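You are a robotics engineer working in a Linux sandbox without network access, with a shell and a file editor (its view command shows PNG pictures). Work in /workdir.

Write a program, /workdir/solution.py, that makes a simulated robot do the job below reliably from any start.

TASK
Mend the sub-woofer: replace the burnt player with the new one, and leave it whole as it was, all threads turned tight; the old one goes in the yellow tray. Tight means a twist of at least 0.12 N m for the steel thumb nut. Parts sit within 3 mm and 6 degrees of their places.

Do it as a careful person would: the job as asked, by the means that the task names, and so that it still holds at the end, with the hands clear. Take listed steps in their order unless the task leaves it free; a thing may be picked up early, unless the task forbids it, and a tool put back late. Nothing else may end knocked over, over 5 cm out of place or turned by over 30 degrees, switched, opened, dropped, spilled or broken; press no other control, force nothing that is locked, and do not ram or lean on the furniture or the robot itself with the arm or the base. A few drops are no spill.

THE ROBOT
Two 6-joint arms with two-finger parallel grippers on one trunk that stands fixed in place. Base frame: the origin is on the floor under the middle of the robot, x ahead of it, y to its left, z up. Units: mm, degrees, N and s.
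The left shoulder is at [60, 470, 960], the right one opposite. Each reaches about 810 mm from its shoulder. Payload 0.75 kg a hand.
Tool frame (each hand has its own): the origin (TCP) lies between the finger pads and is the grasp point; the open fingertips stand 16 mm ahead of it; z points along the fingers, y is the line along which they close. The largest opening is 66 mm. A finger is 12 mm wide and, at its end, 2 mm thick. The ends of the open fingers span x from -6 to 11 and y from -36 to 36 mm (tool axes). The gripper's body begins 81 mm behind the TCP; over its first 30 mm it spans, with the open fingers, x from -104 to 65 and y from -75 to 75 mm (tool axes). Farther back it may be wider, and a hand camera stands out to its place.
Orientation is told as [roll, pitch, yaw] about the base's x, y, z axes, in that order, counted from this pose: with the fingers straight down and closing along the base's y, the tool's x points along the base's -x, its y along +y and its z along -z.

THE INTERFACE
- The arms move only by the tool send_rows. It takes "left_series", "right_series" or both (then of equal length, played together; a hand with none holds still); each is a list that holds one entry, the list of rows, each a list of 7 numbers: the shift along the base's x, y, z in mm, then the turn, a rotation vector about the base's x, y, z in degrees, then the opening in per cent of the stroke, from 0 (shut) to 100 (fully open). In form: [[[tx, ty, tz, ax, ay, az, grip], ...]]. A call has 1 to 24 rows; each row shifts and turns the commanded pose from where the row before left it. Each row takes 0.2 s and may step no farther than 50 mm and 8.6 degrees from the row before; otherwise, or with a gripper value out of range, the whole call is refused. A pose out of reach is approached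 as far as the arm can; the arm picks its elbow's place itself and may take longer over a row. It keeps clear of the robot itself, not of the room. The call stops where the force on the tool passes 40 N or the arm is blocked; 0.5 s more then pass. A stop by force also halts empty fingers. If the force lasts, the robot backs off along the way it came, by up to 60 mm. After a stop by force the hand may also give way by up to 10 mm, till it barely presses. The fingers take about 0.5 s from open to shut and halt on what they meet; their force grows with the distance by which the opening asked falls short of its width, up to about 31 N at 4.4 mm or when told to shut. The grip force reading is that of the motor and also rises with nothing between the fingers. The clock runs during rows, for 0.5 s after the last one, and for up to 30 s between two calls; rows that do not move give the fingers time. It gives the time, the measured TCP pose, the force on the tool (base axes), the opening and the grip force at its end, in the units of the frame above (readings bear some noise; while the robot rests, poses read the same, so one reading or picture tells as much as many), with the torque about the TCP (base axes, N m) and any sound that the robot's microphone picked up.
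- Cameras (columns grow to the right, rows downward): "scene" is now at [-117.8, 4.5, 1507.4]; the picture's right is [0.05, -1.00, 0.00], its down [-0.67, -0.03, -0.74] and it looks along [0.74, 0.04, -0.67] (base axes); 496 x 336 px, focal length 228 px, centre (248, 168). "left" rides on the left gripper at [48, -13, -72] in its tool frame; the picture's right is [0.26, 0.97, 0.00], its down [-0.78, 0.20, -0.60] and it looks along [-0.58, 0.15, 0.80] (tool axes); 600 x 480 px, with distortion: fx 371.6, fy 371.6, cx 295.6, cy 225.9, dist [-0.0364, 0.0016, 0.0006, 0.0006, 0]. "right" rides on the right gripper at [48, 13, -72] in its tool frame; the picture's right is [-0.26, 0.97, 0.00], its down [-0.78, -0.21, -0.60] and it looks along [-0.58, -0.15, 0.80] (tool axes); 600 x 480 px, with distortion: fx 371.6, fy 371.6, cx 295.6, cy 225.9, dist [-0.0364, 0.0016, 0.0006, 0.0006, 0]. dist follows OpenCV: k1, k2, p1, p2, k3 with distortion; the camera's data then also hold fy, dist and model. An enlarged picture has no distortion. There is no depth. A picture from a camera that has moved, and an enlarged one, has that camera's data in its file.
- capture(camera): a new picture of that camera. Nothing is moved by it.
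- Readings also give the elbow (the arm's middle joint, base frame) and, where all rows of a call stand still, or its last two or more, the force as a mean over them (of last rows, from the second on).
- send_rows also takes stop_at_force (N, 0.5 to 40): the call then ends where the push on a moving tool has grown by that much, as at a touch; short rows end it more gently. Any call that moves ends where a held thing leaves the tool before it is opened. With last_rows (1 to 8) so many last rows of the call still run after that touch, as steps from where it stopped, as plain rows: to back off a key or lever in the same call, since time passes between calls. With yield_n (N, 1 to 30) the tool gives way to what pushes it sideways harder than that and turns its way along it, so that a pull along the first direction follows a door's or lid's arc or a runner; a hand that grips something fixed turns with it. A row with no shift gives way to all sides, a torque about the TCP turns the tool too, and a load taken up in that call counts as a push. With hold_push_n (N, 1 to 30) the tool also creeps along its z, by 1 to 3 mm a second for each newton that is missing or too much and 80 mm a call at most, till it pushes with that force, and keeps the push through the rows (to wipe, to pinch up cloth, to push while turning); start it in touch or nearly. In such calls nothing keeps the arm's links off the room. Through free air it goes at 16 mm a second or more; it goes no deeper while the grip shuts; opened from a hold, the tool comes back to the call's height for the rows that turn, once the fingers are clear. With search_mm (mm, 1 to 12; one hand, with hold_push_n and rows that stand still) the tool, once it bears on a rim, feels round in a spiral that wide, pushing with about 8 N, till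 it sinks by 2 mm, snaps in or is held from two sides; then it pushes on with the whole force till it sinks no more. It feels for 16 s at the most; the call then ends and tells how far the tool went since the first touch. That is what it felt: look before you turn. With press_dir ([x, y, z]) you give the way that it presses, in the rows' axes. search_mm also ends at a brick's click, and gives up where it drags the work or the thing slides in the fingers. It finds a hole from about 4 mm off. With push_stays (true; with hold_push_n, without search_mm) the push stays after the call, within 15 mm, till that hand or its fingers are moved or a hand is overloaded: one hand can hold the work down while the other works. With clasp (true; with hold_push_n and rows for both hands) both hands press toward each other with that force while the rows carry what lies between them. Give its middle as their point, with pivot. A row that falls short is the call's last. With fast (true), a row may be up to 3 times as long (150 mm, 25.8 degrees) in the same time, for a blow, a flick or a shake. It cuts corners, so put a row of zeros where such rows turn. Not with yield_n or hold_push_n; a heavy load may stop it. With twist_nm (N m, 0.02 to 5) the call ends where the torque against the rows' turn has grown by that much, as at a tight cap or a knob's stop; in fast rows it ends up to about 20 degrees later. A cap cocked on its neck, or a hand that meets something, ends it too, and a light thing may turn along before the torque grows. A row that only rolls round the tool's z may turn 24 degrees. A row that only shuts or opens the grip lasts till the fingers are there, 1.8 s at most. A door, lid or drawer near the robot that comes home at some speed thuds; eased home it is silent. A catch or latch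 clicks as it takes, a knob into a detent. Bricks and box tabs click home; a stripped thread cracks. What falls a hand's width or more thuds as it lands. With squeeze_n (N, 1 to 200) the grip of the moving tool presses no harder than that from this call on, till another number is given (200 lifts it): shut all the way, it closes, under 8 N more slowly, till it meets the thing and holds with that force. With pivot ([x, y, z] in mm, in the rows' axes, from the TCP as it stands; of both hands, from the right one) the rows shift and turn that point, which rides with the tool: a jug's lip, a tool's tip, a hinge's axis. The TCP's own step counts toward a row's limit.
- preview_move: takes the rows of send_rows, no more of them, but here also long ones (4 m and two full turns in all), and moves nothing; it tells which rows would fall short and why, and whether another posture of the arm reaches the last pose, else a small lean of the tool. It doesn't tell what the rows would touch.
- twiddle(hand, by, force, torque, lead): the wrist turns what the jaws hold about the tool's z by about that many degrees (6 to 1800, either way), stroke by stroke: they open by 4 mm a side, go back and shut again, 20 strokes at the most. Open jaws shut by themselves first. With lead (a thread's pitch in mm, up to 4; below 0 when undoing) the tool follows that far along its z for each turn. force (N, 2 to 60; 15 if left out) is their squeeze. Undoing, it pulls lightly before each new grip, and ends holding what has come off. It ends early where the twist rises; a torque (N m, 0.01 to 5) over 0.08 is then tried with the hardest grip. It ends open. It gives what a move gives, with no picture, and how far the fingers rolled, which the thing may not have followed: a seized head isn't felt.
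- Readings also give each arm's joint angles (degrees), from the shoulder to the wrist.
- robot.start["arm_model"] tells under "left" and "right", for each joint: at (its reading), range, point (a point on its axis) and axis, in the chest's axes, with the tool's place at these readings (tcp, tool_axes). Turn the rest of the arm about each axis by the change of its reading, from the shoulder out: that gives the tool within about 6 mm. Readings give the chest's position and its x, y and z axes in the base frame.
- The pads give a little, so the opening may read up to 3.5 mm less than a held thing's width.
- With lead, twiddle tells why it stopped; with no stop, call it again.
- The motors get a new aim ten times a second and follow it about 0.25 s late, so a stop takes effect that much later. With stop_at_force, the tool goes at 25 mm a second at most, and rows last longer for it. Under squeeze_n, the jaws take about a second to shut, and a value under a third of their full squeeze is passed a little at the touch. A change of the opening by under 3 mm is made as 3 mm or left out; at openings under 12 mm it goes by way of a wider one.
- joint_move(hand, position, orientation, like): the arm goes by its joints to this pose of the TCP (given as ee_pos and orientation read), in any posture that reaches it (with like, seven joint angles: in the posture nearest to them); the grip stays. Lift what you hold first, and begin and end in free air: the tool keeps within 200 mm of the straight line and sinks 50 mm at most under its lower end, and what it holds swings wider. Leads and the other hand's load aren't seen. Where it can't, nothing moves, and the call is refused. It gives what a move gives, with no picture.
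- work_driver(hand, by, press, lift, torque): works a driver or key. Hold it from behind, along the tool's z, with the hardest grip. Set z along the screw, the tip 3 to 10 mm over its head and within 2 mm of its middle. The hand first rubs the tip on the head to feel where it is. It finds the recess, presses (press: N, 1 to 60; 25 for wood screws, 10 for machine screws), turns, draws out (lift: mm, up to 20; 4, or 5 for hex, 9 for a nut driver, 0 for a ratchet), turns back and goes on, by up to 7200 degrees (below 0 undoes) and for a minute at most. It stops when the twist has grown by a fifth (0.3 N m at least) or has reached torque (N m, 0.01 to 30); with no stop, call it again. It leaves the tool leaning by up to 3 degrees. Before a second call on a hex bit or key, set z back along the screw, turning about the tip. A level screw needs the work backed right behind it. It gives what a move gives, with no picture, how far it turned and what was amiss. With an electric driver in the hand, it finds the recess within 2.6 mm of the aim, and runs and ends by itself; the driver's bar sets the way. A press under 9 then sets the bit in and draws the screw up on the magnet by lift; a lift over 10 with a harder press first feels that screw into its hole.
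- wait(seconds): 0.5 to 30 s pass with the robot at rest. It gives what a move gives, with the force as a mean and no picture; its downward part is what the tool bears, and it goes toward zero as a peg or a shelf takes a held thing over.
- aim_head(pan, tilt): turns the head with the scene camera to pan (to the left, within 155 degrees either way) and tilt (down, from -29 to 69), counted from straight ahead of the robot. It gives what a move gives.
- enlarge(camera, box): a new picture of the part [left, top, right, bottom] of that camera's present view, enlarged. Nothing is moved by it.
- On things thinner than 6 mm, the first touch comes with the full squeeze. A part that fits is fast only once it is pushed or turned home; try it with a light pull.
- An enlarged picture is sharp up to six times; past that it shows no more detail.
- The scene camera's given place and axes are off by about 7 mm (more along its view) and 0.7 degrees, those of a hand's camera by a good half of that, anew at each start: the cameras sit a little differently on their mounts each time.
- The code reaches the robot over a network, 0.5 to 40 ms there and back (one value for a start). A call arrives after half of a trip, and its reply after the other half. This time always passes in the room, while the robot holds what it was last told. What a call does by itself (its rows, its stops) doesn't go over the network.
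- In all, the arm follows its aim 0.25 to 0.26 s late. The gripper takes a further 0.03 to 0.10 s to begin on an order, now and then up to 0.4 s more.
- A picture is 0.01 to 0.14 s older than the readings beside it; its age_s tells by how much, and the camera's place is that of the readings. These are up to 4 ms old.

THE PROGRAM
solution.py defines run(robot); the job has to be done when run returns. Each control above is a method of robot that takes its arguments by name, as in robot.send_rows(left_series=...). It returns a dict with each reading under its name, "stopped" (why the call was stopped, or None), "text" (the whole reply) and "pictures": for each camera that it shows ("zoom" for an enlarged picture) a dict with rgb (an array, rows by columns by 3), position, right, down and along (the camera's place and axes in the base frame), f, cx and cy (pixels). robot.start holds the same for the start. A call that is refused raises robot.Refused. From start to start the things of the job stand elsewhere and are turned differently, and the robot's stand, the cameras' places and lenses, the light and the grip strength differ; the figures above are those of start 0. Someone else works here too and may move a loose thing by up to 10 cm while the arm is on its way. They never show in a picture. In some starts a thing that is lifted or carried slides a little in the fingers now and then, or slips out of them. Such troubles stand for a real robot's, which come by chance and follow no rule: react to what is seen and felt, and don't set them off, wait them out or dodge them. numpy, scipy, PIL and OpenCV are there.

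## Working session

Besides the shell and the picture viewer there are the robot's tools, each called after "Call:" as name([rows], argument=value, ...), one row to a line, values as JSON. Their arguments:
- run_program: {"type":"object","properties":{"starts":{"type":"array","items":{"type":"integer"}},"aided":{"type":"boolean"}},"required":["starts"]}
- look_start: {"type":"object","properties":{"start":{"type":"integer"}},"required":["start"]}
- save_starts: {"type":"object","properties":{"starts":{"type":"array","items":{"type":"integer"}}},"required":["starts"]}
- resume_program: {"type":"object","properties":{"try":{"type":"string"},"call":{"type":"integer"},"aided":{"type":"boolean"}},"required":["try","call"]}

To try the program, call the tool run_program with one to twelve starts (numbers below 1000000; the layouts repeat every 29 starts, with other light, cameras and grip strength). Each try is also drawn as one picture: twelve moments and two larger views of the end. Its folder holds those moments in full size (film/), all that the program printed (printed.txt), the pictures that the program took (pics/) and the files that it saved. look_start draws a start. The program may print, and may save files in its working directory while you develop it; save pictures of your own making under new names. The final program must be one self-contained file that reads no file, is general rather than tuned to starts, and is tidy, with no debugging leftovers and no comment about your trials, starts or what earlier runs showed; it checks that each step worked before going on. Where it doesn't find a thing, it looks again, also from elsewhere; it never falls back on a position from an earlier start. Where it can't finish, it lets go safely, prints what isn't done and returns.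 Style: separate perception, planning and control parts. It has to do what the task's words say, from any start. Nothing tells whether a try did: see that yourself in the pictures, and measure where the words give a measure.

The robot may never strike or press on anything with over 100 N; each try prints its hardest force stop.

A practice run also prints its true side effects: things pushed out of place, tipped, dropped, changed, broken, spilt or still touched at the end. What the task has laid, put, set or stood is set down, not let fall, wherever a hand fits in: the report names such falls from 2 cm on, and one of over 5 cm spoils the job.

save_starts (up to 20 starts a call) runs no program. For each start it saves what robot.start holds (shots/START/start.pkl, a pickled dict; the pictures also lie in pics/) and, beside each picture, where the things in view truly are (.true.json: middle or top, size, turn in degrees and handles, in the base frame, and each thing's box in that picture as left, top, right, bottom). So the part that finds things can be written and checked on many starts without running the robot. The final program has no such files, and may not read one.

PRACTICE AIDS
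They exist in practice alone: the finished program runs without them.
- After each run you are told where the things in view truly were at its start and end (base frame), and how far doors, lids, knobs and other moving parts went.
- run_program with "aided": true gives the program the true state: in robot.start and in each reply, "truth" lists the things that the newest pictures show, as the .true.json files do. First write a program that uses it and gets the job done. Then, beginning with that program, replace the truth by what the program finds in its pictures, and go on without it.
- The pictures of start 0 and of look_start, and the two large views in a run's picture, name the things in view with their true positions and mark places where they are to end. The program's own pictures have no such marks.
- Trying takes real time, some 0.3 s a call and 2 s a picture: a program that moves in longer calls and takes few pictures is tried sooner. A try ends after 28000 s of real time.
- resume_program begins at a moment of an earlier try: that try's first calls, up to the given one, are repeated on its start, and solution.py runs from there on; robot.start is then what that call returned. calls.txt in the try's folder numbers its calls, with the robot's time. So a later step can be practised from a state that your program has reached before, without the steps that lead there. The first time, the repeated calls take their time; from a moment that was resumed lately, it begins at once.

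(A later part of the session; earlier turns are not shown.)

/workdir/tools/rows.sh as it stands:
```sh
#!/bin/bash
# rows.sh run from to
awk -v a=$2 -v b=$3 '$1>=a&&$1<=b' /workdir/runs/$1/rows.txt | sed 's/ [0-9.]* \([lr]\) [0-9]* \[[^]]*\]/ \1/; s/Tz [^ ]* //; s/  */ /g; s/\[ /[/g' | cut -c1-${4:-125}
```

```bash
cd /workdir && cat src/k_job.py src/i_eyes.py
```

```text
# ======================================================================================
# The job
# ======================================================================================

ATTEMPTS = 6


class Job:
    def __init__(self, robot):
        arms = {side: Kinematics(robot.start, side) for side in ("left", "right")}
        calibration = Calibration(arms, shift(z=TABLE_GUESS))
        self.bench = Bench(calibration)
        self.hands = {side: Hand(robot, side, calibration) for side in arms}
        self.eyes = Eyes(robot, self.bench, self.hands, calibration)
        self.planner = Planner(self.bench, arms)
        self.skills = Skills(self.bench, self.hands, self.eyes, self.planner)
        self.home = None

    def steps(self):
        bench = self.bench
        first, second = bench.nuts
        return [("find the things", self.survey, ()),
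                ("bring the sub-woofer within reach", self.make_room, ()),
                *[(f"pull off {knob.name}", self.park, (knob,)) for knob in bench.knobs],
                ("lift off the face panel", self.park, (bench.panel,)),
                *[(f"undo {nut.name}", self.remove_nut, (nut,)) for nut in bench.nuts],
                ("lift off the clamp frame", self.remove_frame, ()),
                ("put the burnt player in the tray", self.discard, ()),
                ("put in the new player", self.insert, (bench.new,)),
                ("put back the clamp frame", self.insert, (bench.frame,)),
                (f"screw on {first.name}", self.screw_on, (first, False)),
                (f"screw on and tighten {second.name}", self.screw_on, (second, True)),
                (f"tighten {first.name}", self.screw_on, (first, True)),
                ("press the face panel home", self.push_on, (bench.panel, (12, 0, 32))),
                *[(f"press {knob.name} home", self.push_on, (knob, knob.height * UP)) for knob in bench.knobs],
                ("slide the sub-woofer back", self.slide_back, ())]

    def attempt(self, step, *arguments):
        """Does a step; after a mishap it backs off, looks for what has gone, and tries again."""
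        trouble = None
        for _ in range(ATTEMPTS):
            try:
                if trouble:
                    for hand in self.hands.values():
                        hand.withdraw()
                if isinstance(trouble, Lost):
                    self.eyes.find_again(trouble.part)
                return step(*arguments)
            except Mishap as mishap:
                trouble = mishap
        raise trouble

    def give_up(self):
        """Sets down what is held, and takes the hands clear."""
        for hand in self.hands.values():
            with suppress(Mishap):
                hand.withdraw()
                if hand.load:
                    self.skills.put_aside(hand.load)
            with suppress(Mishap):
                hand.retire()

    # ---- the steps

    def survey(self):
        self.eyes.survey()
        self.home = self.bench.woofer.pose

    def make_room(self):
        woofer = self.bench.woofer
        self.eyes.review(woofer.pose[:3, 3])
        for slack in np.linspace(EASY_SLACK, LEAST_SLACK + 12, 4):
            with suppress(NoRoom):
                place = self.unhindered(lambda: self.planner.working_place(slack))
                return self.skills.slide(place) if norm(gap(place, woofer.pose)) > 5 else None
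        raise NoRoom("the sub-woofer can't be brought within reach")

    def unhindered(self, plan):
        """Books places by a plan. If only the new player stands in its way, that is moved aside."""
        new = self.bench.new
        self.planner.booked.clear()
        with suppress(NoRoom):
            return plan()
        place, new.local = new.local, None
        try:
            result = plan()
        finally:
            new.local = place
        spots = self.planner.free_spots(new, range(0, 360, 30), 20, 20)
        self.lay(new, None, spots, [max(350 - norm(gap(spot, self.bench.woofer.pose)[:2]), 0) / 3 for spot in spots])
        return result

    def lay(self, part, base, places, prices=0., loosen=None):
        hand, target = self.skills.bring(part, lambda: base.pose @ np.array(places) if base else places, prices, loosen)
        self.skills.set_down(hand, base, target)
        return hand

    def park(self, part):
        """Pulls a push fit off and lays it on the table, leaving room for the face panel."""
        def book():
            return [self.planner.book(other) for other in dict.fromkeys((self.bench.panel, part))][-1]

        self.eyes.review(self.unhindered(book)[:3, 3])
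        self.lay(part, None, [self.unhindered(book)], loosen=self.skills.unplug)

    def remove_nut(self, nut):
        place = shift(-32 + .75 * (nut.seat[0, 3] - CRADLE[0]), -2, DECK)
        self.lay(nut, self.bench.woofer, [place @ spin(angle) for angle in (-90, 90)], loosen=self.skills.unscrew)

    def remove_frame(self):
        self.lay(self.bench.frame, self.bench.panel, [shift(-36, 0, 32) @ spin(angle) for angle in (-30, 30, 150, 210)])

    def discard(self):
        old, tray, angles = self.bench.old, self.bench.tray, grid((0, 180), (0, -15, 15, -30, 30))
        self.eyes.review(tray.pose[:3, 3])
        hand = self.lay(old, tray, [shift(z=TRAY_FLOOR) @ spin(angle) for angle in angles.sum(1)], np.abs(angles[:, 1]))
        self.eyes.locate(hand, tray)
        corners = apply(inv(tray.pose) @ old.pose, np.concatenate(old.shape.corners))
        if (np.abs(corners[:, :2]) > tray.half + 5).any():
            raise Mishap("the burnt player is not in the tray")

    def insert(self, part):
        if not part.seated:
            places = [part.seat @ spin(angle) for angle in range(0, 360, part.period)]
            hand = self.skills.mate(part, places, part.depth, 2)
            self.skills.release(hand, self.bench.woofer)
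            self.check_seat(hand, part)

    def push_on(self, part, spot):
        """Presses a push fit home: in the grip, and if that is not enough, with the fingertips on a spot."""
        if part.carrier is not None:  # an earlier attempt has gone wrong
            self.park(part)
        if part is self.bench.panel:  # it hides the sub-woofer from the hand that carries it
            self.eyes.inspect(self.skills.call_hand(self.planner.worker))
        hand = self.skills.mate(part, [part.seat], part.depth, 5)
        home = hand.press(26)
        self.skills.release(hand, self.bench.woofer)
        self.check_seat(hand, part)
        if not home and not self.skills.push_home(hand, part, spot):
            raise Mishap(f"the {part.name} does not go home")

    def check_seat(self, hand, part):
        if part is self.bench.panel:
            self.bench.seat(part)
        self.eyes.confirm(hand, part)
        error = gap(part.local, part.seat)
        if norm(error[:2]) > 3 or abs(error[2]) > 5 or part.period and abs(wrap(error[5], part.period)) > 5:
            raise Mishap(f"the {part.name} does not sit in its place")
        self.bench.seat(part)

    def screw_on(self, nut, tight):
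        skills = self.skills
        if nut.seated:
            leg = self.planner.leg(nut, [nut.pose])
            hand, hold = skills.call_hand(leg.side), leg.grasp
            skills.grasp(hand, nut, spin(-STROKE_TURN / 2) @ hold)
            hand.ease()
        else:
            hand, hold = skills.start_nut(nut)
        if nut.proud:
            skills.spin_nut(hand, nut, hold, -nut.proud / THREAD_PITCH)
        if tight:
            skills.tighten(hand, nut, hold)
        skills.let_go(hand, nut)

    def slide_back(self):
        if norm(gap(self.home, self.bench.woofer.pose)) > 15:
            self.eyes.review(self.home[:3, 3])
            self.skills.slide(self.home)
        for hand in self.hands.values():
            hand.retire()


def run(robot):
    job = Job(robot)
    steps = job.steps()
    for index, (_, step, arguments) in enumerate(steps):
        try:
            job.attempt(step, *arguments)
        except Mishap as mishap:
            job.give_up()
            print(f"Stopped, as {mishap}. Not done: {'; '.join(name for name, _, _ in steps[index:])}.")
            return
# ======================================================================================
# Looking: taking pictures from the right places, and keeping the beliefs up to date
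# ======================================================================================

TABLE_GUESS = 740.
FOUND = .42  # the least score at which a thing counts as seen


class Eyes:
    def __init__(self, robot, bench, hands, calibration):
        self.robot, self.bench, self.hands, self.calibration = robot, bench, hands, calibration
        self.scene_fix = np.eye(4)  # brings the scene camera into line with the hands

    # ---- pictures

    def zoomed(self, camera, view, points):
        """An enlarged picture of these points (camera frame), if they are in the camera's view."""
        pixels, size = view.project(points), (view.width, view.height)
        low, high = np.clip(pixels.min(0), 0, size), np.clip(pixels.max(0), 0, size)
        if (high - low).min() < 20:
            return view
        return View(self.robot.enlarge(camera=camera, box=[int(value) for value in (*low, *high)])["pictures"]["zoom"])

    def scene(self, centre, reach):
        view = View(self.robot.capture(camera="scene")["pictures"]["scene"])
        corners = centre + grid((-1, 1), (-1, 1), (0, 1)) * np.r_[np.broadcast_to(reach, 2), 40]
        view = self.zoomed("scene", view, apply(inv(self.scene_fix @ view.read), corners))
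        view.pose = self.scene_fix @ view.read
        return view

    def through(self, hand, of_load=False):
        view, mount = View(self.robot.capture(camera=hand.side)["pictures"][hand.side]), self.calibration.mount(hand.side)
        view.pose = hand.pose @ mount
        view.screens.append((finger_shape(hand.opening, .7), inv(mount)))
        if hand.load and not of_load:
            view.screens.append((hand.load.shape, inv(mount) @ hand.load.local))
        return view

    def look_at(self, hand, target, distance, roll=0., lean=0.):
        tool = viewpoint(hand.arm, hand.told_mount, target, distance, roll, lean)
        while apply(tool, TIP * UP)[2] < self.bench.table + CRUISE + 10:
            distance += 10
            tool = viewpoint(hand.arm, hand.told_mount, target, distance, roll, lean)
        hand.grip = 100.
        hand.travel(tool)
        return self.through(hand)

    def views_around(self, centre):
        """Views for a search, nearest first, each with the middle and the radius of what it covers."""
        for hand in self.hands.values():
            hand.retire()
        centre = np.r_[centre[:2], self.bench.table]
        tiles = sorted(grid((330, 560), np.arange(-460, 461, 230), [centre[2]]), key=lambda tile: norm(tile - centre))
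        for tile in [centre] + tiles:
            yield self.scene(tile, 170), tile, 135
        for tile in [centre] + tiles[:6]:
            for hand in sorted(self.hands.values(), key=lambda hand: norm(tile - hand.arm.shoulder)):
                if 330 < norm(tile - hand.arm.shoulder) < 800 and not hand.load:
                    view = self.look_at(hand, tile, 340)
                    hand.retire()
                    yield view, tile, 150

    # ---- the sub-woofer

    def spot_woofer(self, view, centre, radius, rise):
        shape = self.bench.assembly()
        score, T = best_standing(view, shape, overhead_guesses(view, shape, np.eye(4), centre, radius, range(0, 360, 4)), rise)
        return level(T) if score > FOUND - .07 else None

    def survey(self):
        """Finds the things of the job, gauges both arms against the sub-woofer and maps the table."""
        for hand in self.hands.values():
            hand.restate_aim()
            hand.retire()
        for pan in (0, 35, -35):
            self.robot.aim_head(pan=pan, tilt=52)
            middle = apply(spin(pan), (460, 0, TABLE_GUESS))
            wide = self.scene(middle, (280, 600))
            box = self.spot_woofer(wide, middle, 400, 3)
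            if box is not None:
                box = self.spot_woofer(self.scene(apply(box, DECK * UP), 150), box[:3, 3], 40, 5)
            if box is not None:
                break
        else:
            raise Mishap("the sub-woofer was not found")
        self.calibration.state[-4:] = *box[:3, 3], heading(box)
        for hand in sorted(self.hands.values(), key=lambda hand: norm(box[:3, 3] - hand.arm.shoulder)):
            self.gauge(hand)
        self.scene_fix = self.calibration.box() @ inv(box) @ self.scene_fix
        wide.pose = self.scene_fix @ wide.read
        middle[2] = self.bench.table
        for part in (self.bench.tray, self.bench.new):
            self.seek(part, part.pose[:3, 3] if self.spot(wide, part, middle, 400) else middle)
        self.bench.ground = ground_map(wide, self.bench.resting(), self.bench.table)

    def gauge(self, hand):
        """Learns where the camera sits from the fingers, then the arm's errors from several views."""
        stations = (280, 0, 0), (230, 55, 5), (230, -55, 5), (190, 0, 25), (170, 0, 0)
        best = 0.
        for station in stations:
            self.look_at(hand, apply(self.calibration.box(), PANEL_TOP * UP), *station)
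            views, shapes = [], []
            for opening in (36, Hand.STROKE):
                hand.set_grip(opening)
                views.insert(0, View(self.robot.capture(camera=hand.side)["pictures"][hand.side]))
                shapes.insert(0, finger_shape(hand.opening))
            score, seen = fit_fingers(views, shapes, inv(hand.told_mount))
            if score > best:
                best, self.calibration.mounts[hand.side] = score, inv(seen)
            if best > .6:
                break
        for station in stations:
            self.sight(hand, self.look_at(hand, apply(self.calibration.box(), PANEL_TOP * UP), *station), 0)
        hand.retire()

    def sight(self, hand, view=None, doubt=1.5):
        """Measures the sub-woofer from a hand's camera. It may have slid by `doubt` mm, or been moved."""
        view, shape, calibration = view or self.through(hand), self.bench.assembly(), self.calibration
        frame = inv(calibration.mount(hand.side))

        def best_fit(reach):
            expected = inv(view.pose) @ calibration.box()
            starts = [expected] + (swivel_guesses(view, shape, expected, reach) if reach else [])
            return max((refine(view, shape, expected, frame, (20, 20, 20, 6, 6, 6) if not doubt else (8, 8, 3, 1, 1, 4), start)
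                        for start in starts), key=lambda fit: fit.merit)

        fit = best_fit(0)
        if fit.merit < .62 or not doubt:
            fit = best_fit(70)
        if fit.merit < FOUND:
            box = self.spot_woofer(view, calibration.box()[:3, 3], 140, 2)
            if box is not None:
                calibration.move_box(box)
                fit = best_fit(20)
        if fit.merit < FOUND:
            raise Lost(self.bench.woofer)
        sighting = hand.side, hand.read, hand.joints, fit, frame
        calibration.doubt_box(doubt, doubt / 2)
        if calibration.surprise(*sighting) > 6:
            calibration.doubt_box(15, 6)
        calibration.learn(*sighting)
        view.pose = hand.pose @ calibration.mount(hand.side)
        return view

    def inspect(self, hand):
        """Measures the sub-woofer from where all of it is in view."""
        self.sight(hand, self.look_at(hand, apply(self.calibration.box(), PANEL_TOP * UP), 210))

    # ---- loose parts

    def accept(self, view, part, guesses, rise):
        """Takes the best of the guesses for the part's place, if the picture bears it out."""
        others = [other.pose[:3, 3] for other in self.bench.resting(part) if other.width == part.width]
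        guesses = [guess for guess in guesses if all(norm(guess[:3, 3] - other) > 14 for other in others)]
        score, T = best_standing(view, part.shape, guesses, rise)
        if score < FOUND:
            return False
        T = level(T)
        if part.pose is not None and part.period < 360:
            change = heading(T) - heading(part.pose)
            T = T @ spin((wrap(change, part.period) if part.period else 0) - change)
        part.place(T, self.bench.woofer if T[2, 3] > self.bench.table + DECK - 10 else None)
        return True

    def spot(self, view, part, centre, radius):
        """Looks for a part that stands within the radius of the centre, and at its level."""
        headings = np.arange(0, part.period, 5) if part.period else [0]
        guesses = overhead_guesses(view, part.shape, np.eye(4), centre, radius, headings)
        if part.pose is not None:
            guesses.append(level(pose(part.pose[:3, :3], np.r_[part.pose[:2, 3], centre[2]])))
        return self.accept(view, part, guesses, .3)

    def confirm(self, hand, part):
        """Measures a thing from close by, where it is believed to be."""
        view = self.through(hand)
        if self.bench.woofer in (part, part.carrier):
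            self.sight(hand, view)
        if part is self.bench.woofer or part.seated:
            return
        headings = heading(part.pose) + (np.arange(-8, 9, 4) if part.period else np.zeros(1))
        guesses = overhead_guesses(view, part.shape, np.eye(4), part.pose[:3, 3], 10, headings, 3)
        if not self.accept(view, part, guesses + [part.pose], 2):
            raise Lost(part)

    def locate(self, hand, part):
        """Looks for a part from well above the place where it was last seen."""
        place = self.bench.footing(part)
        if not self.spot(self.look_at(hand, place + part.height * UP, 200 + part.half[0]), part, place, 120):
            raise Lost(part)

    def review(self, near):
        """Has the scene camera check the loose things that someone may have moved to or from a place."""
        for part in (self.bench.tray, self.bench.new):
            place = self.bench.footing(part)
            if part.carrier is None and norm(place - near) < 300 and not self.spot(self.scene(place, 170), part, place, 120):
                self.seek(part, place)

    def find_again(self, part):
        """Looks for a thing that has gone: first from over its last place, then everywhere."""
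        bench, place = self.bench, part.pose[:3, 3]
        hand = min(self.hands.values(), key=lambda hand: norm(hand.pose[:3, 3] - place))
        if hand.load:
            return self.seek(part, place)
        proud = THREAD_LENGTH * (part in bench.nuts)

        def off_seat():
            return norm(gap(part.pose, bench.woofer.pose @ part.seat)[:2])

        if off_seat() < 30:
            if not part.seated and part is not bench.woofer:
                bench.seat(part, proud)
            try:
                view = self.sight(hand, self.look_at(hand, np.r_[place[:2], bench.table + DECK], 190))
            except Lost:
                return self.seek(bench.woofer, place)
            score, T = best_standing(view, part.shape, [part.pose])
            if part in (bench.woofer, bench.panel) or score > FOUND - .1 and norm(gap(T, part.pose)[:3]) < 3:
                return
        centre = np.r_[place[:2], bench.table]
        view = self.look_at(hand, centre, 300)
        if not any(self.spot(view, part, centre + floor * UP, 130) for floor in bench.floors(part)):
            self.seek(part, place)
        if not part.period and off_seat() < 12:
            bench.seat(part, proud)

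    def seek(self, part, near):
        """Searches the whole table for a thing."""
        for view, centre, radius in self.views_around(near):
            if part is self.bench.woofer:
                box = self.spot_woofer(view, centre, radius + 100, 2)
                if box is not None:
                    return self.calibration.move_box(box)
            elif any(self.spot(view, part, centre + floor * UP, radius) for floor in self.bench.floors(part)):
                return
        raise Mishap(f"the {part.name} was not found")

    def check_load(self, hand, part, held, standing=False):
        """How a part sits between the fingers. One view tells little of its depth, but while the
        part is still standing its height is known, and later it can only have slid downward."""
        view, camera = self.through(hand, of_load=True), inv(self.calibration.mount(hand.side))
        pads = shift(1.5, 0, TIP - 4)
        if standing:
            spread, starts = (2.5, .6, .15, .4, .6, 1.5), grid((0, -3, 3), [0], [0])
        elif part.period:
            spread, starts = (2, .3, 2, 1, 5, 1.5), grid((0, -3, 3), (0, 3), (0, -5, 5))
        else:
            spread, starts = (.3, .2, 1, .2, .4, 1), grid([0], (0, 2.5, 5), [0])
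        starts = [camera @ pads @ motion((x, 0, z, 0, swing, 0)) @ inv(pads) @ held for x, z, swing in starts]
        fit = max((refine(view, part.shape, camera @ held, camera @ pads, spread, start) for start in starts),
                  key=lambda fit: fit.merit)
        return inv(camera) @ fit.T if fit.merit > .37 else held
```

```bash
cd /workdir && cat src/h_hand.py src/d_world.py
```

```text
# ======================================================================================
# Control: one hand
# ======================================================================================

STILL = np.zeros(6)


class Hand:
    """The joints are soft and sticky. The tool stops at a repeatable place only if it comes down
    to it the same way each time, and it follows small shifts much better than small turns."""
    STROKE = 66.
    STIFFNESS = np.array([43, 265, 227, 78, 37, 10.])  # of the joints, in N m for a radian
    SAG, DRAG = 5., 12.  # the loads, in N, by which the tool hangs under its aim at rest, and going up
    ROLL_FRICTION = .04  # N m

    def __init__(self, robot, side, calibration):
        self.robot, self.side, self.calibration = robot, side, calibration
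        self.arm = calibration.arms[side]
        self.note(robot.start)
        self.told_mount = inv(self.arm.tool) @ View(robot.start["pictures"][side]).read
        calibration.mounts[side] = self.told_mount
        self.grip, self.load, self.sounds = 100., None, ""
        self.aim = moved(self.read, self.SAG * self.give())  # the pose that the rows have commanded
        self.free_lag = STILL  # how the aim differed from the tool when that last came down in free air
        self.slanted = 0.  # the strain that the aim is set aside for

    # ---- readings

    def note(self, reply):
        angles = reply[self.side + "_orientation"]
        self.read = pose(Rotation.from_euler("xyz", angles, degrees=True).as_matrix() @ FINGERS_DOWN,
                         reply[self.side + "_ee_pos"])
        self.joints = np.array(reply[self.side + "_joint angles"], float)[Kinematics.MOVING]
        self.opening = float(reply[self.side + "_grip_width"])
        self.force = np.array(reply.get(self.side + "_mean force", reply[self.side + "_force"]), float)
        self.twist = -self.read[:3, 2] @ reply[self.side + "_torque"] - self.ROLL_FRICTION  # against a clockwise turn

    @property
    def pose(self):
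        return self.calibration.tool(self.side, self.read, self.joints)

    @property
    def strain(self):
        """How far the aim pulls upward on the tool, in mm."""
        return self.aim[2, 3] - self.read[2, 3] - self.free_lag[2]

    def give(self):
        """How the aim has to leave the tool for each newton of a plumb pull."""
        J = self.arm.jacobian(self.joints)
        return J @ np.degrees(np.degrees(J[2]) / 1000 / self.STIFFNESS)

    def miss(self, goal):
        """The way from the fingertips, or from the foot of their load, to where they are at the goal."""
        point = self.load.local[:3, 3] if self.load else TIP * UP
        return apply(goal, point) - apply(self.pose, point)

    def reading_for(self, goal):
        """What the tool will read when it truly is at the goal."""
        joints = self.joints.copy()
        for waypoint in route(self.arm, self.read, goal, 0)[3::4]:
            joints = self.arm.solve(waypoint, joints)
        read = goal
        for _ in range(3):
            joints = self.arm.solve(within_reach(self.arm, read), joints)
            read = read @ inv(self.calibration.tool(self.side, read, joints)) @ goal
        return within_reach(self.arm, read)

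    # ---- moves through free air

    def send(self, steps, grips=None):
        grips = [self.grip] * len(steps) if grips is None else grips
        rows = [[float(value) for value in step] + [float(grip)] for step, grip in zip(steps, grips)]
        self.grip = grips[-1]
        for first in range(0, len(rows), 24):
            try:
                reply = self.robot.send_rows(**{self.side + "_series": [rows[first:first + 24]]})
            except self.robot.Refused as refusal:
                raise Mishap(f"a move was refused: {refusal}") from refusal
            self.note(reply)
            self.sounds += " ".join(line for line in reply["text"].splitlines() if line.startswith("heard"))
            for step in steps[first:first + 24]:
                self.aim = moved(self.aim, step)
            trouble = reply["stopped"] or "short by" in reply["text"] and "a move fell short"
            if trouble:
                self.aim, self.free_lag, self.slanted = pose(self.aim[:3, :3], self.read[:3, 3]), STILL, 0.
                if norm(gap(self.aim, self.read)) > 3:
                    self.aim = self.read
            if self.load and self.opening < self.load.width - 8:
                part, self.load = self.load, None
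                part.place(part.pose)
                raise Lost(part)
            if trouble:
                raise Mishap(trouble)

    def follow(self, aims, pause=1):
        aims = [self.aim] + aims
        self.send([step for here, there in zip(aims, aims[1:]) for step in split(gap(there, here), 45)] + [STILL] * pause)

    def run_up(self, aim):
        """The pose over an aim from which every joint takes up its play on the way down."""
        outward = self.arm.outward(aim[:3, 3])
        return within_reach(self.arm, shift(*(25 * UP - 2 * outward + 3 * np.cross(UP, outward))) @ aim, 2)

    def come_down(self, way, aim):
        self.follow(way + [moved(aim, gap(way[-1], aim) * share) for share in (1, .6, .25, 0)], 2)
        self.free_lag, self.slanted = gap(self.aim, self.read), 0.

    def travel(self, goal):
        """Goes to a pose by way of a height at which hand and load pass over everything."""
        hanging = TIP
        if self.load:
            hanging = max(TIP, self.pose[2, 3] - apply(self.load.pose, np.concatenate(self.load.shape.corners))[:, 2].min())
        height = self.calibration.box()[2, 3] + CRUISE + hanging + self.read[2, 3] - self.pose[2, 3] + 10
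        change = gap(goal, self.pose)
        if norm(change[:2]) < 8 and norm(change[3:]) < 8:
            height = 0
        aim = self.reading_for(goal)
        self.come_down(route(self.arm, self.aim, self.run_up(aim), height), aim)

    def settle(self, goal, across=.5, along=1.5):
        """Comes down to a nearby goal again and again, with a better aim each time, till it is there."""
        wanted = self.reading_for(goal)
        for attempt in range(7):
            miss, twist = self.miss(goal), gap(wanted, self.read)[3:]
            askew = norm(twist[:2]) > 1.2 or abs(twist[2]) > .7
            if attempt and self.force[2] > 7:
                if miss[2] < -3.5:
                    raise Mishap(f"something is in the way of the {self.side} hand")
                goal = shift(z=-miss[2]) @ goal
                miss[2] = (self.force[2] - 5) / 3
            if attempt and not askew and norm(miss[:2]) < across and abs(miss[2]) < along:
                return
            miss *= np.where(np.abs(miss) < (1, 1, 2), .7, 1)
            aim = moved(self.aim, gap(wanted, self.read)) if askew and attempt < 3 else shift(*miss) @ self.aim
            aim = within_reach(self.arm, aim, 3)
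            top = self.run_up(aim)
            self.come_down([moved(self.aim, gap(top, self.aim) / 2), top], aim)
        for _ in range(8):
            if abs(self.miss(goal)[2]) > along + 1:
                self.inch(np.clip(self.miss(goal)[2], -3, 4), goal)

    def glide(self, goal):
        """Goes straight to a nearby place without turning."""
        start = apply(self.pose, TIP * UP)
        for point in np.linspace(start, start + self.miss(goal), int(norm(self.miss(goal)) / 25) + 2)[1:]:
            self.send(split(np.r_[point - apply(self.pose, TIP * UP), 0, 0, 0], 10) + [STILL])

    def rise(self, height):
        strain = self.DRAG * self.give()[2]
        start = moved(self.aim, self.slant(strain) + np.r_[0, 0, max(strain - self.strain, 0), 0, 0, 0])
        self.follow([within_reach(self.arm, shift(z=z) @ start, 3) for z in np.linspace(0, height, int(height / 8) + 2)])

    def withdraw(self):
        """Lets go of what it isn't carrying, and rises clear of the work."""
        if not self.load and not self.grip:
            self.ease()
            self.set_grip(self.opening + 10)
        depth = self.calibration.box()[2, 3] + CRUISE + TIP - self.pose[2, 3]
        if depth > 0:
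            self.rise(min(depth, 45))
        self.restate_aim()

    def restate_aim(self):
        """Rows only tell changes, and a stop leaves the commanded pose in doubt; this makes it known."""
        angles = Rotation.from_matrix(self.aim[:3, :3] @ FINGERS_DOWN).as_euler("xyz", degrees=True)
        with suppress(self.robot.Refused):
            self.note(self.robot.joint_move(hand=self.side, position=self.aim[:3, 3].tolist(), orientation=angles.tolist(),
                                            like=np.insert(self.joints, 2, 0).tolist()))

    def retire(self):
        """Goes out of the way of the other arm and of the scene camera."""
        side = np.sign(self.arm.shoulder[1])
        goal = pose(FINGERS_DOWN, self.arm.shoulder + (190, -40 * side, 130))
        if norm(gap(goal, self.pose)[:3]) > 40:
            self.travel(goal)

    # ---- moves in touch

        self.send([STILL], [float(np.clip(100 * opening / self.STROKE, 0, 100))])

    def slant(self, strain):
        """The step aside that makes a plumb force of a strain."""
        give, change, self.slanted = self.give(), strain - self.slanted, strain
        return change * give / give[2] * (1, 1, 0, 1, 1, 1)

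    def ease(self, lift=SAG):
        """Takes back what the hand presses or pulls with. With no lift, it just stays in touch."""
        self.slanted = lift * self.give()[2]
        self.send(split(self.free_lag + lift * self.give() - gap(self.aim, self.read), 8) + [STILL])

    def inch(self, height, toward=None):
        """A short step up or down, steered toward the plumb line through a pose unless that strains the elbow."""
        aside = np.zeros(2) if toward is None else np.clip(.6 * self.miss(toward)[:2], -1, 1)
        outward = self.arm.outward(self.read[:3, 3])[:2]
        push = self.force[:2] @ outward
        if abs(push) > 14:
            aside += outward * (push / 40 - aside @ outward)
        strain = self.strain + height / 2 if abs(self.strain) > 3 or height > 0 else 0
        self.send([np.r_[aside, height, 0, 0, 0] + self.slant(strain), STILL])

    def sink(self, goal, steer_above=0.):
        """Goes down over the goal till it bears lightly, or is 8 mm under it; gives the height left."""
        drag, self.sounds = np.clip(self.force[2], 2, 6), ""
        for _ in range(30):
            height = -self.miss(goal)[2]
            if self.force[2] > drag + 4 or self.strain < -8 or height < -8:
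                break
            self.inch(-4 if height > 6 else -2.5, goal if height > steer_above and self.strain > -3 else None)
        return -self.miss(goal)[2]

    def press(self, force):
        """Presses down with up to that force; tells whether something has snapped home."""
        while self.force[2] < force and norm(self.force) < 35 and self.strain > -60 and "snap" not in self.sounds:
            self.inch(-3 if self.force[2] < 24 else -1.5)
        return "snap" in self.sounds

    def pull(self, height, force, yielding=2.5):
        """Draws straight up with up to that force; tells whether the thing has come free by that height.
        It eases off where more than the thing's own weight has come along by `yielding` mm."""
        start, self.sounds = self.pose, ""
        self.ease()
        while self.force[2] > -force and self.strain < 75:
            self.inch(3, start)
            risen = -self.miss(start)[2]
            if self.force[2] < -11 and "pop" not in self.sounds:
                if risen > yielding:
                    break
            elif risen >= height:
                return True
        self.ease()
        return "pop" in self.sounds

    def bear_down(self, force):
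        """Leans on what the fingertips touch with about that force."""
        for _ in range(10):
            if self.force[2] < force - 2:
                self.send(split(-min(force - self.force[2], 7) * self.give(), 8) + [STILL] * 2)

    def drag(self, goal):
        """Takes what it grips along over the table. Across the arm, the aim has to run far ahead for that."""
        way = unit(self.miss(goal) * (1, 1, 0))
        for _ in range(60):
            miss, across = self.miss(goal) * (1, 1, 0), np.cross(UP, self.arm.outward(self.read[:3, 3]))
            if miss @ way < 3:
                return
            if norm(self.force[:2]) > 28 or norm(gap(self.aim, self.read)[:2]) > 70:
                break
            step = .4 * (miss - way * (miss @ way)) + way * min(miss @ way, 6)
            step += across * (step @ across) + UP * np.clip((self.SAG + 1) * self.give()[2] - self.strain, -5, 5)
            self.send(split(np.r_[step, gap(goal, self.pose)[3:] * (.3, .3, .6)], 5))
        raise Mishap("what the hand drags is stuck")

    def stroke(self, angle, end, count=1, shares=(.5, .5, 0)):
        """Opens, rolls back by the angle, grips and turns by these shares of it toward the pose `end`.
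        Angles run anticlockwise from above. Along the closing line the aim follows the force, not the eye."""
        miss, askew, closing = self.miss(end), gap(end, self.pose)[3:], self.pose[:3, 1]
        outward, push = self.arm.outward(self.read[:3, 3]), self.force * (1, 1, 0) * min(1, 8 / norm(self.force + 1e-6))
        push -= outward * (push @ outward) * (1 - np.sqrt(np.clip(self.arm.slack(self.read) / 150, 0, 1)))
        miss = .5 * (miss - closing * (miss @ closing)) + .07 * push
        fix = np.r_[np.clip(miss, -4, 4), np.clip(.5 * askew, -3, 3) * (norm(askew) > 1.5)]
        roll = np.r_[0, 0, 0, -moved(self.aim, fix)[:3, 2] * angle]
        steps = [share * roll for share in (0, 0, -.5, -.5, 0, *shares)] * count
        steps[1] = fix
        self.send(steps, ([100 * 28 / self.STROKE] * 4 + [0.] * (1 + len(shares))) * count)

    def wind(self, angle, notable):
        """Rolls clockwise by a small angle; gives the twist that the gripped thing then takes.
        A notable twist is the mean of several readings."""
        self.send([np.r_[0, 0, 0, self.aim[:3, 2] * angle]])
        twists = [self.twist]
        while len(twists) < 6 and np.mean(twists) > notable - .03 / len(twists):
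            self.send([STILL])
            twists.append(self.twist)
        return np.mean(twists)


def split(six, pace):
    """A move as rows of at most that many mm, and of a turn that a row allows."""
    count = int(max(1, np.ceil(norm(six[:3]) / pace), np.ceil(norm(six[3:]) / 7.5)))
    return [six / count] * count


# ======================================================================================
# The world as it is believed to be
# ======================================================================================

class Mishap(Exception):
    """A step did not go as expected."""


class NoRoom(Mishap):
    """No place was found for a thing."""


class Lost(Mishap):
    """A thing is not where it was believed to be."""

    def __init__(self, part):
        super().__init__(f"the {part.name} is not where it was expected")
        self.part = part


class Part:
    """A loose thing, where it is, and how it is handled.

    It stands on the table or rides on a carrier: the sub-woofer or a hand. `hold` is the place
    of the fingertips on it, `width` the opening read there, `closings` the headings of the hand.
    It meets its mates `depth` above its `seat`, and if it is `plumb`, only an upright hand gets it on and off."""

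    def __init__(self, name, shape, seat=(0, 0, 0), hold=(0, 0, 0), width=0., depth=0.,
                 closings=(0, 180), plumb=True, period=360):
        self.name, self.shape, self.seat = name, shape, shift(*seat)
        self.hold, self.width, self.depth = np.array(hold, float), width, depth
        self.closings, self.plumb = closings, plumb
        self.period = period  # it looks the same after this turn; 0 if it is round
        corners = np.concatenate(shape.corners)
        self.half, self.height = np.abs(corners[:, :2]).max(0), corners[:, 2].max()
        self.gape = min(width + 16, 66.)
        self.carrier, self.local, self.seated = None, None, False
        self.gripped = None  # its pose in the tool when the fingers last shut on it

    @property
    def pose(self):
        return self.local if self.carrier is None else self.carrier.pose @ self.local

    @property
    def proud(self):
        """How far a seated part still is from being home."""
        return self.local[2, 3] - self.seat[2, 3]

    def place(self, T, carrier=None):
        self.local = T if carrier is None else inv(carrier.pose) @ T
        self.carrier, self.seated = carrier, False


class Woofer(Part):
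    """The cabinet. Its place is part of the calibration, as the arms are gauged against it."""

    def __init__(self, calibration):
        super().__init__("sub-woofer", cabinet_shape(), hold=(*PORT, 143.3), width=57.4,
                         closings=range(0, 360, 10))
        self.calibration = calibration

    @property
    def pose(self):
        return self.calibration.box()

    @contextmanager
    def supposed_at(self, T):
        believed = self.calibration.state.copy()
        self.calibration.state[-4:-2] = T[:2, 3]
        try:
            yield
        finally:
            self.calibration.state = believed


class Bench:
    """All the things of the job."""

    def __init__(self, calibration):
        self.woofer = Woofer(calibration)
        self.knobs = [Part(f"knob {n + 1}", knob_shape(), (*at, 143), (0, 0, 4), 17.1, 11, period=0)
                      for n, at in enumerate(SHAFTS)]
        self.panel = Part("face panel", panel_shape(), (0, 0, DECK), (*PORT, 33.3), 57.4, 15, (90, 270))
        self.nuts = [Part(f"thumb nut {n + 1}", nut_shape(), (*at, 125), (0, 0, 4), 19.4, 11, period=0)
                     for n, at in enumerate(STUDS)]
        self.frame = Part("clamp frame", frame_shape(), (*CRADLE, 119), (0, 0, .8), 36.8, 24, period=180)
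        self.old, self.new = (Part(name, player_shape(new), (*CRADLE, DECK), (0, 0, 16), 20.9, 4, plumb=False)
                              for name, new in (("burnt player", False), ("new player", True)))
        self.tray = Part("yellow tray", tray_shape(), period=180)
        self.parts = [*self.knobs, self.panel, *self.nuts, self.frame, self.old]
        for part in self.parts:
            self.seat(part)
        self.parts += [self.new, self.tray]
        self.ground = None  # a map of the table and of what else stands on it

    @property
    def table(self):
        return self.woofer.pose[2, 3]

    def seat(self, part, proud=0.):
        part.carrier, part.local, part.seated = self.woofer, shift(z=proud) @ part.seat, True

    def floors(self, part):
        """The heights over the table at which a part may have come to stand."""
        if part in (self.tray, self.panel) or self.ground is None:
            return [0]
        return [0, PANEL_TOP] if self.panel.seated else [0, DECK, PANEL_TOP - DECK]

    def footing(self, part):
        """A part's place, at the height of what it stands on."""
        x, y, z = part.pose[:3, 3]
        return np.array([x, y, min(self.table + np.array(self.floors(part)), key=lambda floor: abs(floor - z))])

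    def assembly(self):
        """The cabinet with the parts that are in their seats, as one shape."""
        shape = Shape(2.).join(self.woofer.shape, (0, 0, 0))
        for part in self.parts:
            if part.seated:
                shape.join(part.shape, part.local[:3, 3])
        return shape

    def resting(self, but=None):
        """The things whose place is known and that no hand holds."""
        return [thing for thing in (self.woofer, *self.parts) if thing is not but and thing.pose is not None
                and (thing.carrier is None or thing.carrier is self.woofer and but is not self.woofer)]
```

```bash
cd /workdir && cat exp/y.py; cat exp/common.py | head -120; grep -h "twists" runs/044_start*/full.txt | cut -c1-420 | head -30
```

```text
ATTEMPTS=4
@hook(Hand,'wind')
def _(f,h,*a):
    r=f(h,*a)
    if a[1]>9 or r>.07 and len(TW)>1 and '|' in ''.join(TW[-5:-4]):
        PX.capture(camera=h.side); c=[t for t in PX.truth or [] if 'nut' in t['name'] and 'centre' in t and norm(np.array(t['centre'][:2])-h.pose[:2,3])<30]
        if c: TW[-1]+='(%d)'%c[0]['yaw']
    return r
# ---------------------------------------------------------------- development harness
import sys, pickle, functools, traceback
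np.set_printoptions(precision=1, suppress=True, linewidth=200)
LOG=[]; CTX=[]; STATE=None; STOP=99; CALLS0=0
def extra(r): return [l for l in r['text'].split('\n') if not l.startswith(('left_','right_','left joints','right joints','time','chest','head ','stops so far'))]
class Proxy:
    def __init__(s,r,n=0): s.r=r; s.n=n; s.t=0; s.start=r.start; s.Refused=r.Refused; s.truth=None; s.rows=open('rows.txt','w')
    def __getattr__(s,k):
        def f(**a):
            r=getattr(s.r,k)(**a); s.n+=1; s.t=r.get('time',s.t)
            if r.get('pictures'): s.pic=list(r['pictures'].values())[0]; s.truth=r.get('truth')
            s.last=r
            if k=='send_rows' and extra(r): say('  !',r['stopped'],*extra(r))
            return r
        return f
    def __reduce__(s): return (get_proxy,())
def get_proxy(): return PX
FULL=open('full.txt','w')
def say(*a):
    print('%4d %4.0f'%(PX.n,PX.t),*a,file=FULL,flush=True)
    if LOUD or '**' in str(a[0]) or a[0]=='END': print(PX.n,'s'+CTX[-1],*a)
LOUD=False
def tru(*names):
    for t in PX.truth or []:
        if 'centre' in t and any(n in t['name'] for n in names): say('    true',t['name'],t['centre'],t.get('yaw'),t.get('tilt'),t.get('foot_top_z'))
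def hook(cls,name):
    def deco(g):
        f=getattr(cls,name); setattr(cls,name,functools.wraps(f)(lambda *a,**k:g(f,*a,**k)))
    return deco
def tipbox(h): return apply(inv(h.calibration.box())@h.pose,(0,0,16))
def keep(view,tag):
    p=dict(PX.pic); p['rgb']=cv2.imencode('.png',view.rgb)[1]
    view.log=dict(tag=CTX[-1]+':'+tag,n=PX.n,pic=p,pose=view.pose,screens=list(view.screens),truth=PX.truth,fits=[]); LOG.append(view.log); return view
@hook(Eyes,'through')
def _(f,s,h,of_load=False):
    v=keep(f(s,h,of_load),'load' if of_load else h.side); v.log.update(tool=h.pose,mount=s.calibration.mount(h.side),box=s.calibration.box(),opening=h.opening); return v
@hook(Eyes,'scene')
def _(f,s,*a): return keep(f(s,*a),'scene')
_refine=refine; BEST=[]
def refine(view,shape,*a,**k):
    f=_refine(view,shape,*a,**k); BEST.append((f.merit,f,view,shape)); return f
def best():
    m,f,v,sh=max(BEST,key=lambda b:b[0]); v.log['fits'].append((sh,f.T)); return 'm%.2f n%d'%(m,f.count)
@hook(Eyes,'sight')
def _(f,s,h,*a):
    BEST.clear(); b=s.calibration.box()
    try: return f(s,h,*a)
    finally:
        t=best(); d=gap(s.calibration.box(),b)[[0,1,2,5]]
        if norm(d)>2.5 and CTX[-1]!='0' or float(t[1:5])<.58: say('  sight',t,d)
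_bs=best_standing; SC=[0]
def best_standing(view,shape,*a,**k):
    r=_bs(view,shape,*a,**k); SC[0]=r[0]
    if r[1] is not None: view.log['fits'].append((shape,inv(view.pose)@r[1]))
    return r
@hook(Eyes,'accept')
def _(f,s,v,p,*a,**k):
    b=p.pose; r=f(s,v,p,*a,**k); say('  see',p.name,'%.2f'%SC[0],r and (p.pose[:3,3] if b is None else gap(p.pose,b)[[0,1,2,5]])); return r
@hook(Eyes,'check_load')
def _(f,s,h,p,held,**k):
    BEST.clear(); r=f(s,h,p,held,**k); say('  load',best(),gap(r@shift(*p.hold),held@shift(*p.hold)),'w',h.opening); return r
@hook(Hand,'send')
def _(f,h,steps,*a,**k):
    try: return f(h,steps,*a,**k)
    finally: print(PX.n,PX.t,h.side[0],len(steps),np.sum(steps,0),'tip',tipbox(h),'F',h.force,'Tz %.2f'%h.twist,'w',h.opening,'lag',gap(h.aim,h.read)-h.free_lag,*extra(PX.last),file=PX.rows,flush=True); h.fmin=min(getattr(h,'fmin',0),h.force[2])
@hook(Hand,'sink')
def _(f,h,g,*a,**k): r=f(h,g,*a,**k); say('  sink left %.1f'%r,'xy',h.miss(g)[:2],'F',h.force); return r
@hook(Hand,'pull')
def _(f,h,*a): h.fmin=0; r=f(h,*a); say('  pull',a,r,'Fmin',h.fmin,'w',h.opening) if h.grip==0 or h.fmin<-7 else None; return r
@hook(Hand,'press')
def _(f,h,*a): z=h.pose[2,3]; r=f(h,*a); say('  press',r,'F',h.force,'dz %.1f'%(h.pose[2,3]-z),'strain %.0f'%h.strain); return r
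TW=[]
@hook(Hand,'wind')
def _(f,h,*a): n=PX.n; r=f(h,*a); TW.append('%.0f%s'%(100*r,'|'*(a[1]>9))); return r
@hook(Skills,'tighten')
def _(f,*a):
    TW.clear()
    try: f(*a)
    finally: say('  twists',*TW)
@hook(Mishap,'__init__')
def _(f,s,*a): f(s,*a); say('  no room' if isinstance(s,NoRoom) else '  ** MISHAP',*a,[x.name for x in traceback.extract_stack() if x.name not in('<lambda>','_','__init__')][-3:])
@hook(Skills,'grasp')
def _(f,s,h,p,*a):
    f(s,h,p,*a)
    if GRASP_PICS: v=s.eyes.through(h); v.log.update(tag='grasp '+p.name,part=p.pose)
GRASP_PICS=False
@hook(Hand,'settle')
def _(f,h,g,*a):
    n=PX.n; f(h,g,*a)
    if PX.n-n>3: say('  settle',PX.n-n,h.miss(g),gap(g,h.pose)[3:],'slack %.0f'%h.arm.slack(h.read))
@hook(Planner,'leg')
def _(f,s,p,*a):
    g=f(s,p,*a)
    if not p.plumb or not g.last: say('  leg',g.side,'stance',rotvec(g.stance),'lean',round(180-tilt(g.grasp)),g.target[:2,3],round(heading(g.target)),g.last)
    return g
class Pk(pickle.Pickler):
    def persistent_id(s,o):
        if isinstance(o,Proxy): return 'PX'
        if isinstance(o,type) and globals().get(o.__name__) is o and o.__module__==Proxy.__module__: return o.__name__
class Un(pickle.Unpickler):
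    def persistent_load(s,i): return globals()[i]
def save(o,name):
    with open(name,'wb') as f: Pk(f).dump(o)
def after(job): pass
def run(robot):
    global PX
    import io, zlib
    PX=Proxy(robot); first=0
    if STATE:
        job,first,PX.n=Un(io.BytesIO(zlib.decompress(STATE))).load()
        for h in job.hands.values():
            if h.side+'_ee_pos' in robot.start: h.note(robot.start)
        job.planner.shunned=[]
        fresh=Bench(job.eyes.calibration)
        for a,b in zip([job.bench.woofer]+job.bench.parts,[fresh.woofer]+fresh.parts):
            a.__dict__={**b.__dict__,**{k:v for k,v in a.__dict__.items() if k in('carrier','local','seated')}}
    else: job=Job(PX)
    try:
        for k,(name,f,a) in enumerate(job.steps()):
            if k<first: continue
 851 1549   twists -0 -2 1 -1 -3|(-114) -3 -5 2 2 -1|(-157) -1 -3 4 -2 -2|(159) -2 0 1 1 1|(115) 5 1 -5 -1 -4|(71) -0 1 -0 -2 -4|(27) -4 -1 -0 2 -1|(-16) -1 -0 0 -1 1|(-55) -3 -3 -1 0 -2|(-90) -5 -3 2 2 7|(-133) 7 8 12 4 24|(-151) 5 11 13 17(-168) 24|(-170) 14 14 12 11(-177) 31|(-178) 14
 959 1645   twists 4 5 1 5 4|(157) 2 5 1 5 7|(115) -0 -0 5 4 4|(73) 2 1 6 6 4|(29) 5 9 9 8(-5) 11|(-13) 7 6 8 10(-48) 12|(-56) 10 11 16 19(-79) 33|(-83) 16 13 12 12(-85) 29|(-85) 14
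 927 1583   twists -3 -3 -0 -5 -2|(-134) 0 0 -1 -0 -0|(-179) -1 -1 -3 -1 -1|(156) 2 5 0 -2 6|(117) 0 2 -2 -5 -0|(74) -2 -4 4 5 -3|(29) -0 1 -4 -5 0|(-14) -2 -5 -2 -2 -5|(-52) 7 -4 -2 -0 -4|(-94) -1 -2 0 0 -0|(-127) 6 9 9 11(-160) 6|(-161) 11 7 10 14(-172) 31|(-177) 12 12 12 10(-180) 22|(180) 12 15 11 0 20|(177) 7 13
1049 1686   twists 4 0 2 5 4|(-171) -3 -4 -4 5 6|(146) 3 3 3 -1 2|(103) 8 6 -2 8(68) 6|(59) 8 7 5 8(26) 4|(17) 1 9 -1 7(-17) 5|(-26) 8 3 7 12(-55) 22|(-62) 9 16 18 17(-74) 8|(-75) 14 7 12 16(-77) 13|(-77) 17
 821 1438   twists -1 2 -1 4 -1|(179) 3 -3 -0 3 -0|(135) 1 0 -2 -0 2|(91) -0 -0 1 -4 -1|(47) 1 -3 1 1 3|(3) 0 2 1 3 -3|(-40) -3 1 -3 -0 2|(-85) 3 1 2 0 -0|(-128) 0 0 3 9(-162) 14|(-171) 9 10 12 8(176) 11|(176) 7 11 12 12(167) 11|(166) 12 10 8 15(161) 30|(160) 14 13 12 11(155) 31|(155) 14
 935 1532   twists 2 5 1 2 3|(166) -1 3 -2 7(130) 2|(121) 1 4 4 8(87) 5|(79) 6 6 -1 9(44) 3|(36) 7 1 7 4 6|(-4) 10 4 7 11(-38) 8|(-47) 14 19 18 15(-69) 9|(-69) 14 4 21 18(-71) 14|(-71) 16
 843 1478   twists -3 2 -2 3 -3|(-150) -1 -3 2 2 -3|(167) -0 4 -2 -3 -2|(121) -3 -5 -3 -3 3|(78) -0 2 0 -7 -1|(33) -1 -2 -3 -1 3|(0) -1 -2 -0 -1 -1|(-43) 2 -0 -1 -3 2|(-86) 6 7 10 11(-115) 24|(-121) 9 13 13 12(-133) 5|(-133) 12 8 14 14(-137) 13|(-138) 14
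 955 1576   twists 1 1 4 4 2|(156) -1 2 -0 1 -1|(113) -3 2 -2 2 -0|(70) 5 5 6 3 7|(27) 7 4 1 2 3|(-16) 4 3 8 10(-50) 20|(-58) 14 16 22 17(-73) 14|(-73) 13 5 17 17(-75) 11|(-76) 17
 923 1606   twists -3 -1 -4 -3 -2|(146) -0 -4 -4 -3 -2|(103) 1 -3 0 1 -1|(58) -2 -3 -3 -2 1|(14) -2 2 4 -2 -2|(-31) -2 -4 -4 -2 4|(-74) 7 7 8 12(-109) 14|(-110) 11 12 8 10(-118) 27|(-119) 12 12 11 10(-122) 23|(-123) 8 13 11 10(-126) 15|(-127) -1 15 12 9(-130) 7|(-130) 3 12 16 13(-132) -2|(-133) 8 4 18
1034 1702   twists -1 -3 -2 1 5|(152) 0 -0 -0 1 -1|(110) -1 -1 0 -2 4|(67) 8 1 6 3 2|(24) 9 9 7 2 3|(-18) 2 8 8 12(-53) 20|(-61) 11 20 21 15(-72) -1|(-72) 6 5 21 14(-73) 3|(-74) 9 4 20
 906 1548   twists 0 -1 -1 0 2|(-93) -3 -2 2 1 2|(-136) 5 3 -2 2 -1|(180) -2 -3 -1 1 2|(136) -1 -0 -3 -4 1|(92) 1 7 -2 1 -4|(49) -0 -1 1 2 -0|(8) -1 -0 1 -1 -4|(-36) 0 3 1 -3 3|(-79) -1 -3 -2 4 11|(-122) 7 8 11 10(-143) 27|(-147) 11 12 12 9(-153) 18|(-153) 7 12 12 9(-157) 13|(-158) 8 11 16 14(-162) 7|(-162) 10 7 15 13(-165) 10|(-165) 12 9 13 18(-168)
 994 1627   twists 5 9 7 4 2|(163) 0 7 7 6 9|(120) 4 0 1 8(86) 8|(77) -1 8 7 4 10|(34) 2 4 7 6 5|(-7) 6 10 10 11(-41) 11|(-49) 13 21 19 7 21|(-63) 5 24
```

```bash
cd /workdir && awk '$1>=505' runs/044_start12/full.txt | cut -c1-200 | head -40; tools/rows.sh 044_start12 520 540 170; cat tools/show2.py | head -30
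```

```text
 505  925   leg left stance [0. 0. 0.] lean 0 [328.5  35.5] 6 True
 508  932   load m0.67 n256 [-0.   0.1  0.  -0.3 -0.1  0. ] w 20.9
 514  940   sink left 0.4 xy [ 0.8 -0.2] F [ 1.  -0.9  6.8]
 518  945   see new player 0.66 [-1.  -0.5  0.2  0.1]
 518  945 STEP 11 put back the clamp frame
 520  950   see clamp frame 0.72 [-1.   0.3  1.  -0.3]
 522  954   see clamp frame 0.73 [ 0.8 -0.3 -1.4  0.2]
 526  960   load m0.68 n219 [-1.7  0.3 -0.1 -0.2 -0.9 -0.1] w 36.7
 531  964   pull (5, 16, 3.5) True Fmin -6.1 w 36.7
 533  972   ! stopped in row 24 (left hand): the held thing left the tool; the commanded pose is now the measured one stopped in row 24 (left hand): the held thing left the tool; the commanded pose is
 533  972   ** MISHAP the clamp frame is not where it was expected ['come_down', 'follow', 'send']
 542  984   see clamp frame 0.39 False
 542  984   see clamp frame 0.41 False
 542  984   see clamp frame 0.41 False
 545  990   see clamp frame 0.40 False
 545  990   see clamp frame 0.41 False
 545  990   see clamp frame 0.39 False
 547  990   see clamp frame 0.48 [  33.8 -169.6 -119.1   33. ]
 547  990   ** MISHAP no way was found to move the clamp frame ['mate', 'bring', 'leg']
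 549  993   ** MISHAP no way was found to move the clamp frame ['mate', 'bring', 'leg']
 551  995   ** MISHAP no way was found to move the clamp frame ['mate', 'bring', 'leg']
521 l tip [-4. 183.9 56.2] F [1.4 -0.6 3. ] w 52.7 lag [0.9 -0.4 0.5 0.1 0. 0.1]
523 l tip [-4.4 182.8 32. ] F [-4.2 4.3 7.8] w 52.7 lag [2.4 -4. -0.9 -0.4 -0.6 0.1]
524 l tip [-1.8 177.5 31.7] F [-3. 3.1 5. ] w 52.7 lag [-0.5 1. 1. 0. 0.1 -0.1]
525 l tip [-2.6 176.1 32.2] F [-4.5 3.4 5.9] w 36.7 lag [0.6 1.4 -0.4 0.1 -0. -0. ]
527 l tip [-1.2 174.7 32.5] F [-4.1 3. 1.2] w 36.7 lag [0.8 -0.6 2.8 -0.1 -0.2 0. ]
528 l tip [-1.7 174.9 32.6] F [-1.3 1.2 -0.7] w 36.7 lag [1.3 -0.6 5.7 -0.3 -0.5 0. ]
529 l tip [-1.7 174.9 32.8] F [0. 0.1 -5.5] w 36.7 lag [2.9 -1.5 8.5 -0.7 -1. -0.2]
530 l tip [-0.5 173.8 34.9] F [0.5 0. -4.4] w 36.7 lag [3.1 -1.5 9.4 -0.8 -1. -0.2]
531 l tip [-0.1 173.2 37.3] F [1.5 -1. -6.1] w 36.7 lag [2.4 -0.4 10. -0.7 -1. -0.1]
532 l tip [-3. 175.7 52.2] F [0.6 -0.1 -5.5] w 36.7 lag [3.1 -0.7 10.1 -0.7 -0.9 0. ]
533 l tip [-30.1 -32.3 161.7] F [-4. 4. -1.4] w 0.0 lag [0. 0. 0. -0.6 -0.5 0. ] stopped in row 24 (left hand): the held thing left the tool; the commanded pose is now th
534 l tip [-29.6 -33.4 168.8] F [-5.7 7.1 -2.3] w 0.0 lag [0.4 -0.6 -0.4 -0.9 -0.6 0.1]
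535 l tip [-29.5 -33.8 168.7] F [-1.1 1.1 -0.3] w 10.1 lag [0.3 -0.2 -0.3 -0.7 -0.5 0.1]
536 l tip [-28.8 -36.5 183.8] F [-0.2 -2. -4.2] w 10.1 lag [0.7 0.1 12.4 -1.4 -1. 0.1]
539 l tip [-47.6 -10.1 189.6] F [2.7 -4.1 2.1] w 65.5 lag [-0. -1.7 7.6 -0.9 -0.8 -0.2]
exec(open('/workdir/tools/v.py').read())
# show2.py run:call ... : pictures with fits from several runs
C={}; S=[]
for a in sys.argv[1:]:
    r,n=a.split(':'); C.setdefault(r,None); C[r]=C[r] or loadn(r); S.append([l for l in C[r] if l['n']<=int(n)][-1])
mont([shown(l) for l in S],min(len(S),3 if len(S)!=4 else 2),sc=.7 if len(S)>2 else 1,labels=[a[4:] for a in sys.argv[1:]])
```

```bash
cd /workdir && python3 tools/show2.py 044_start12:526 044_start12:540 044_start12:542 044_start12:545 044_start12:547; grep -h "left the tool" runs/04*/rows.txt runs/038*/rows.txt | cut -c1-110
```

```text
533 971.5 l 26 [ -11.9 -207.7  101.4    0.7    2.7   31.5] tip [-30.1 -32.3 161.7] F [-4.   4.  -1.4] Tz -0.06
1010 1738.1 l 28 [-16.5   4.2  -6.2   1.2   1.    7.4] tip [-36.6 284.8 116.2] F [ 2.4 -1.2  1.2] Tz -0.11 w 0
553 984.7 l 26 [  15.3 -209.5  104.1   -0.4    2.    31.7] tip [-44.6 171.3 152.3] F [ 1.6 -0.7  0.5] Tz -0.01
1055 1734.8 l 26 [   0.9 -190.5  110.     0.8    2.     1. ] tip [ 55.1 188.4 137.4] F [ 1.2  0.1 -0.4] Tz -0.
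740 1382.1 l 2 [ 0.5 -0.6  3.  -0.3 -0.2 -0. ] tip [ 28.6 -40.9 146.3] F [-4.4  5.3 -2.4] Tz 0.00 w 0.0 lag [ 
```

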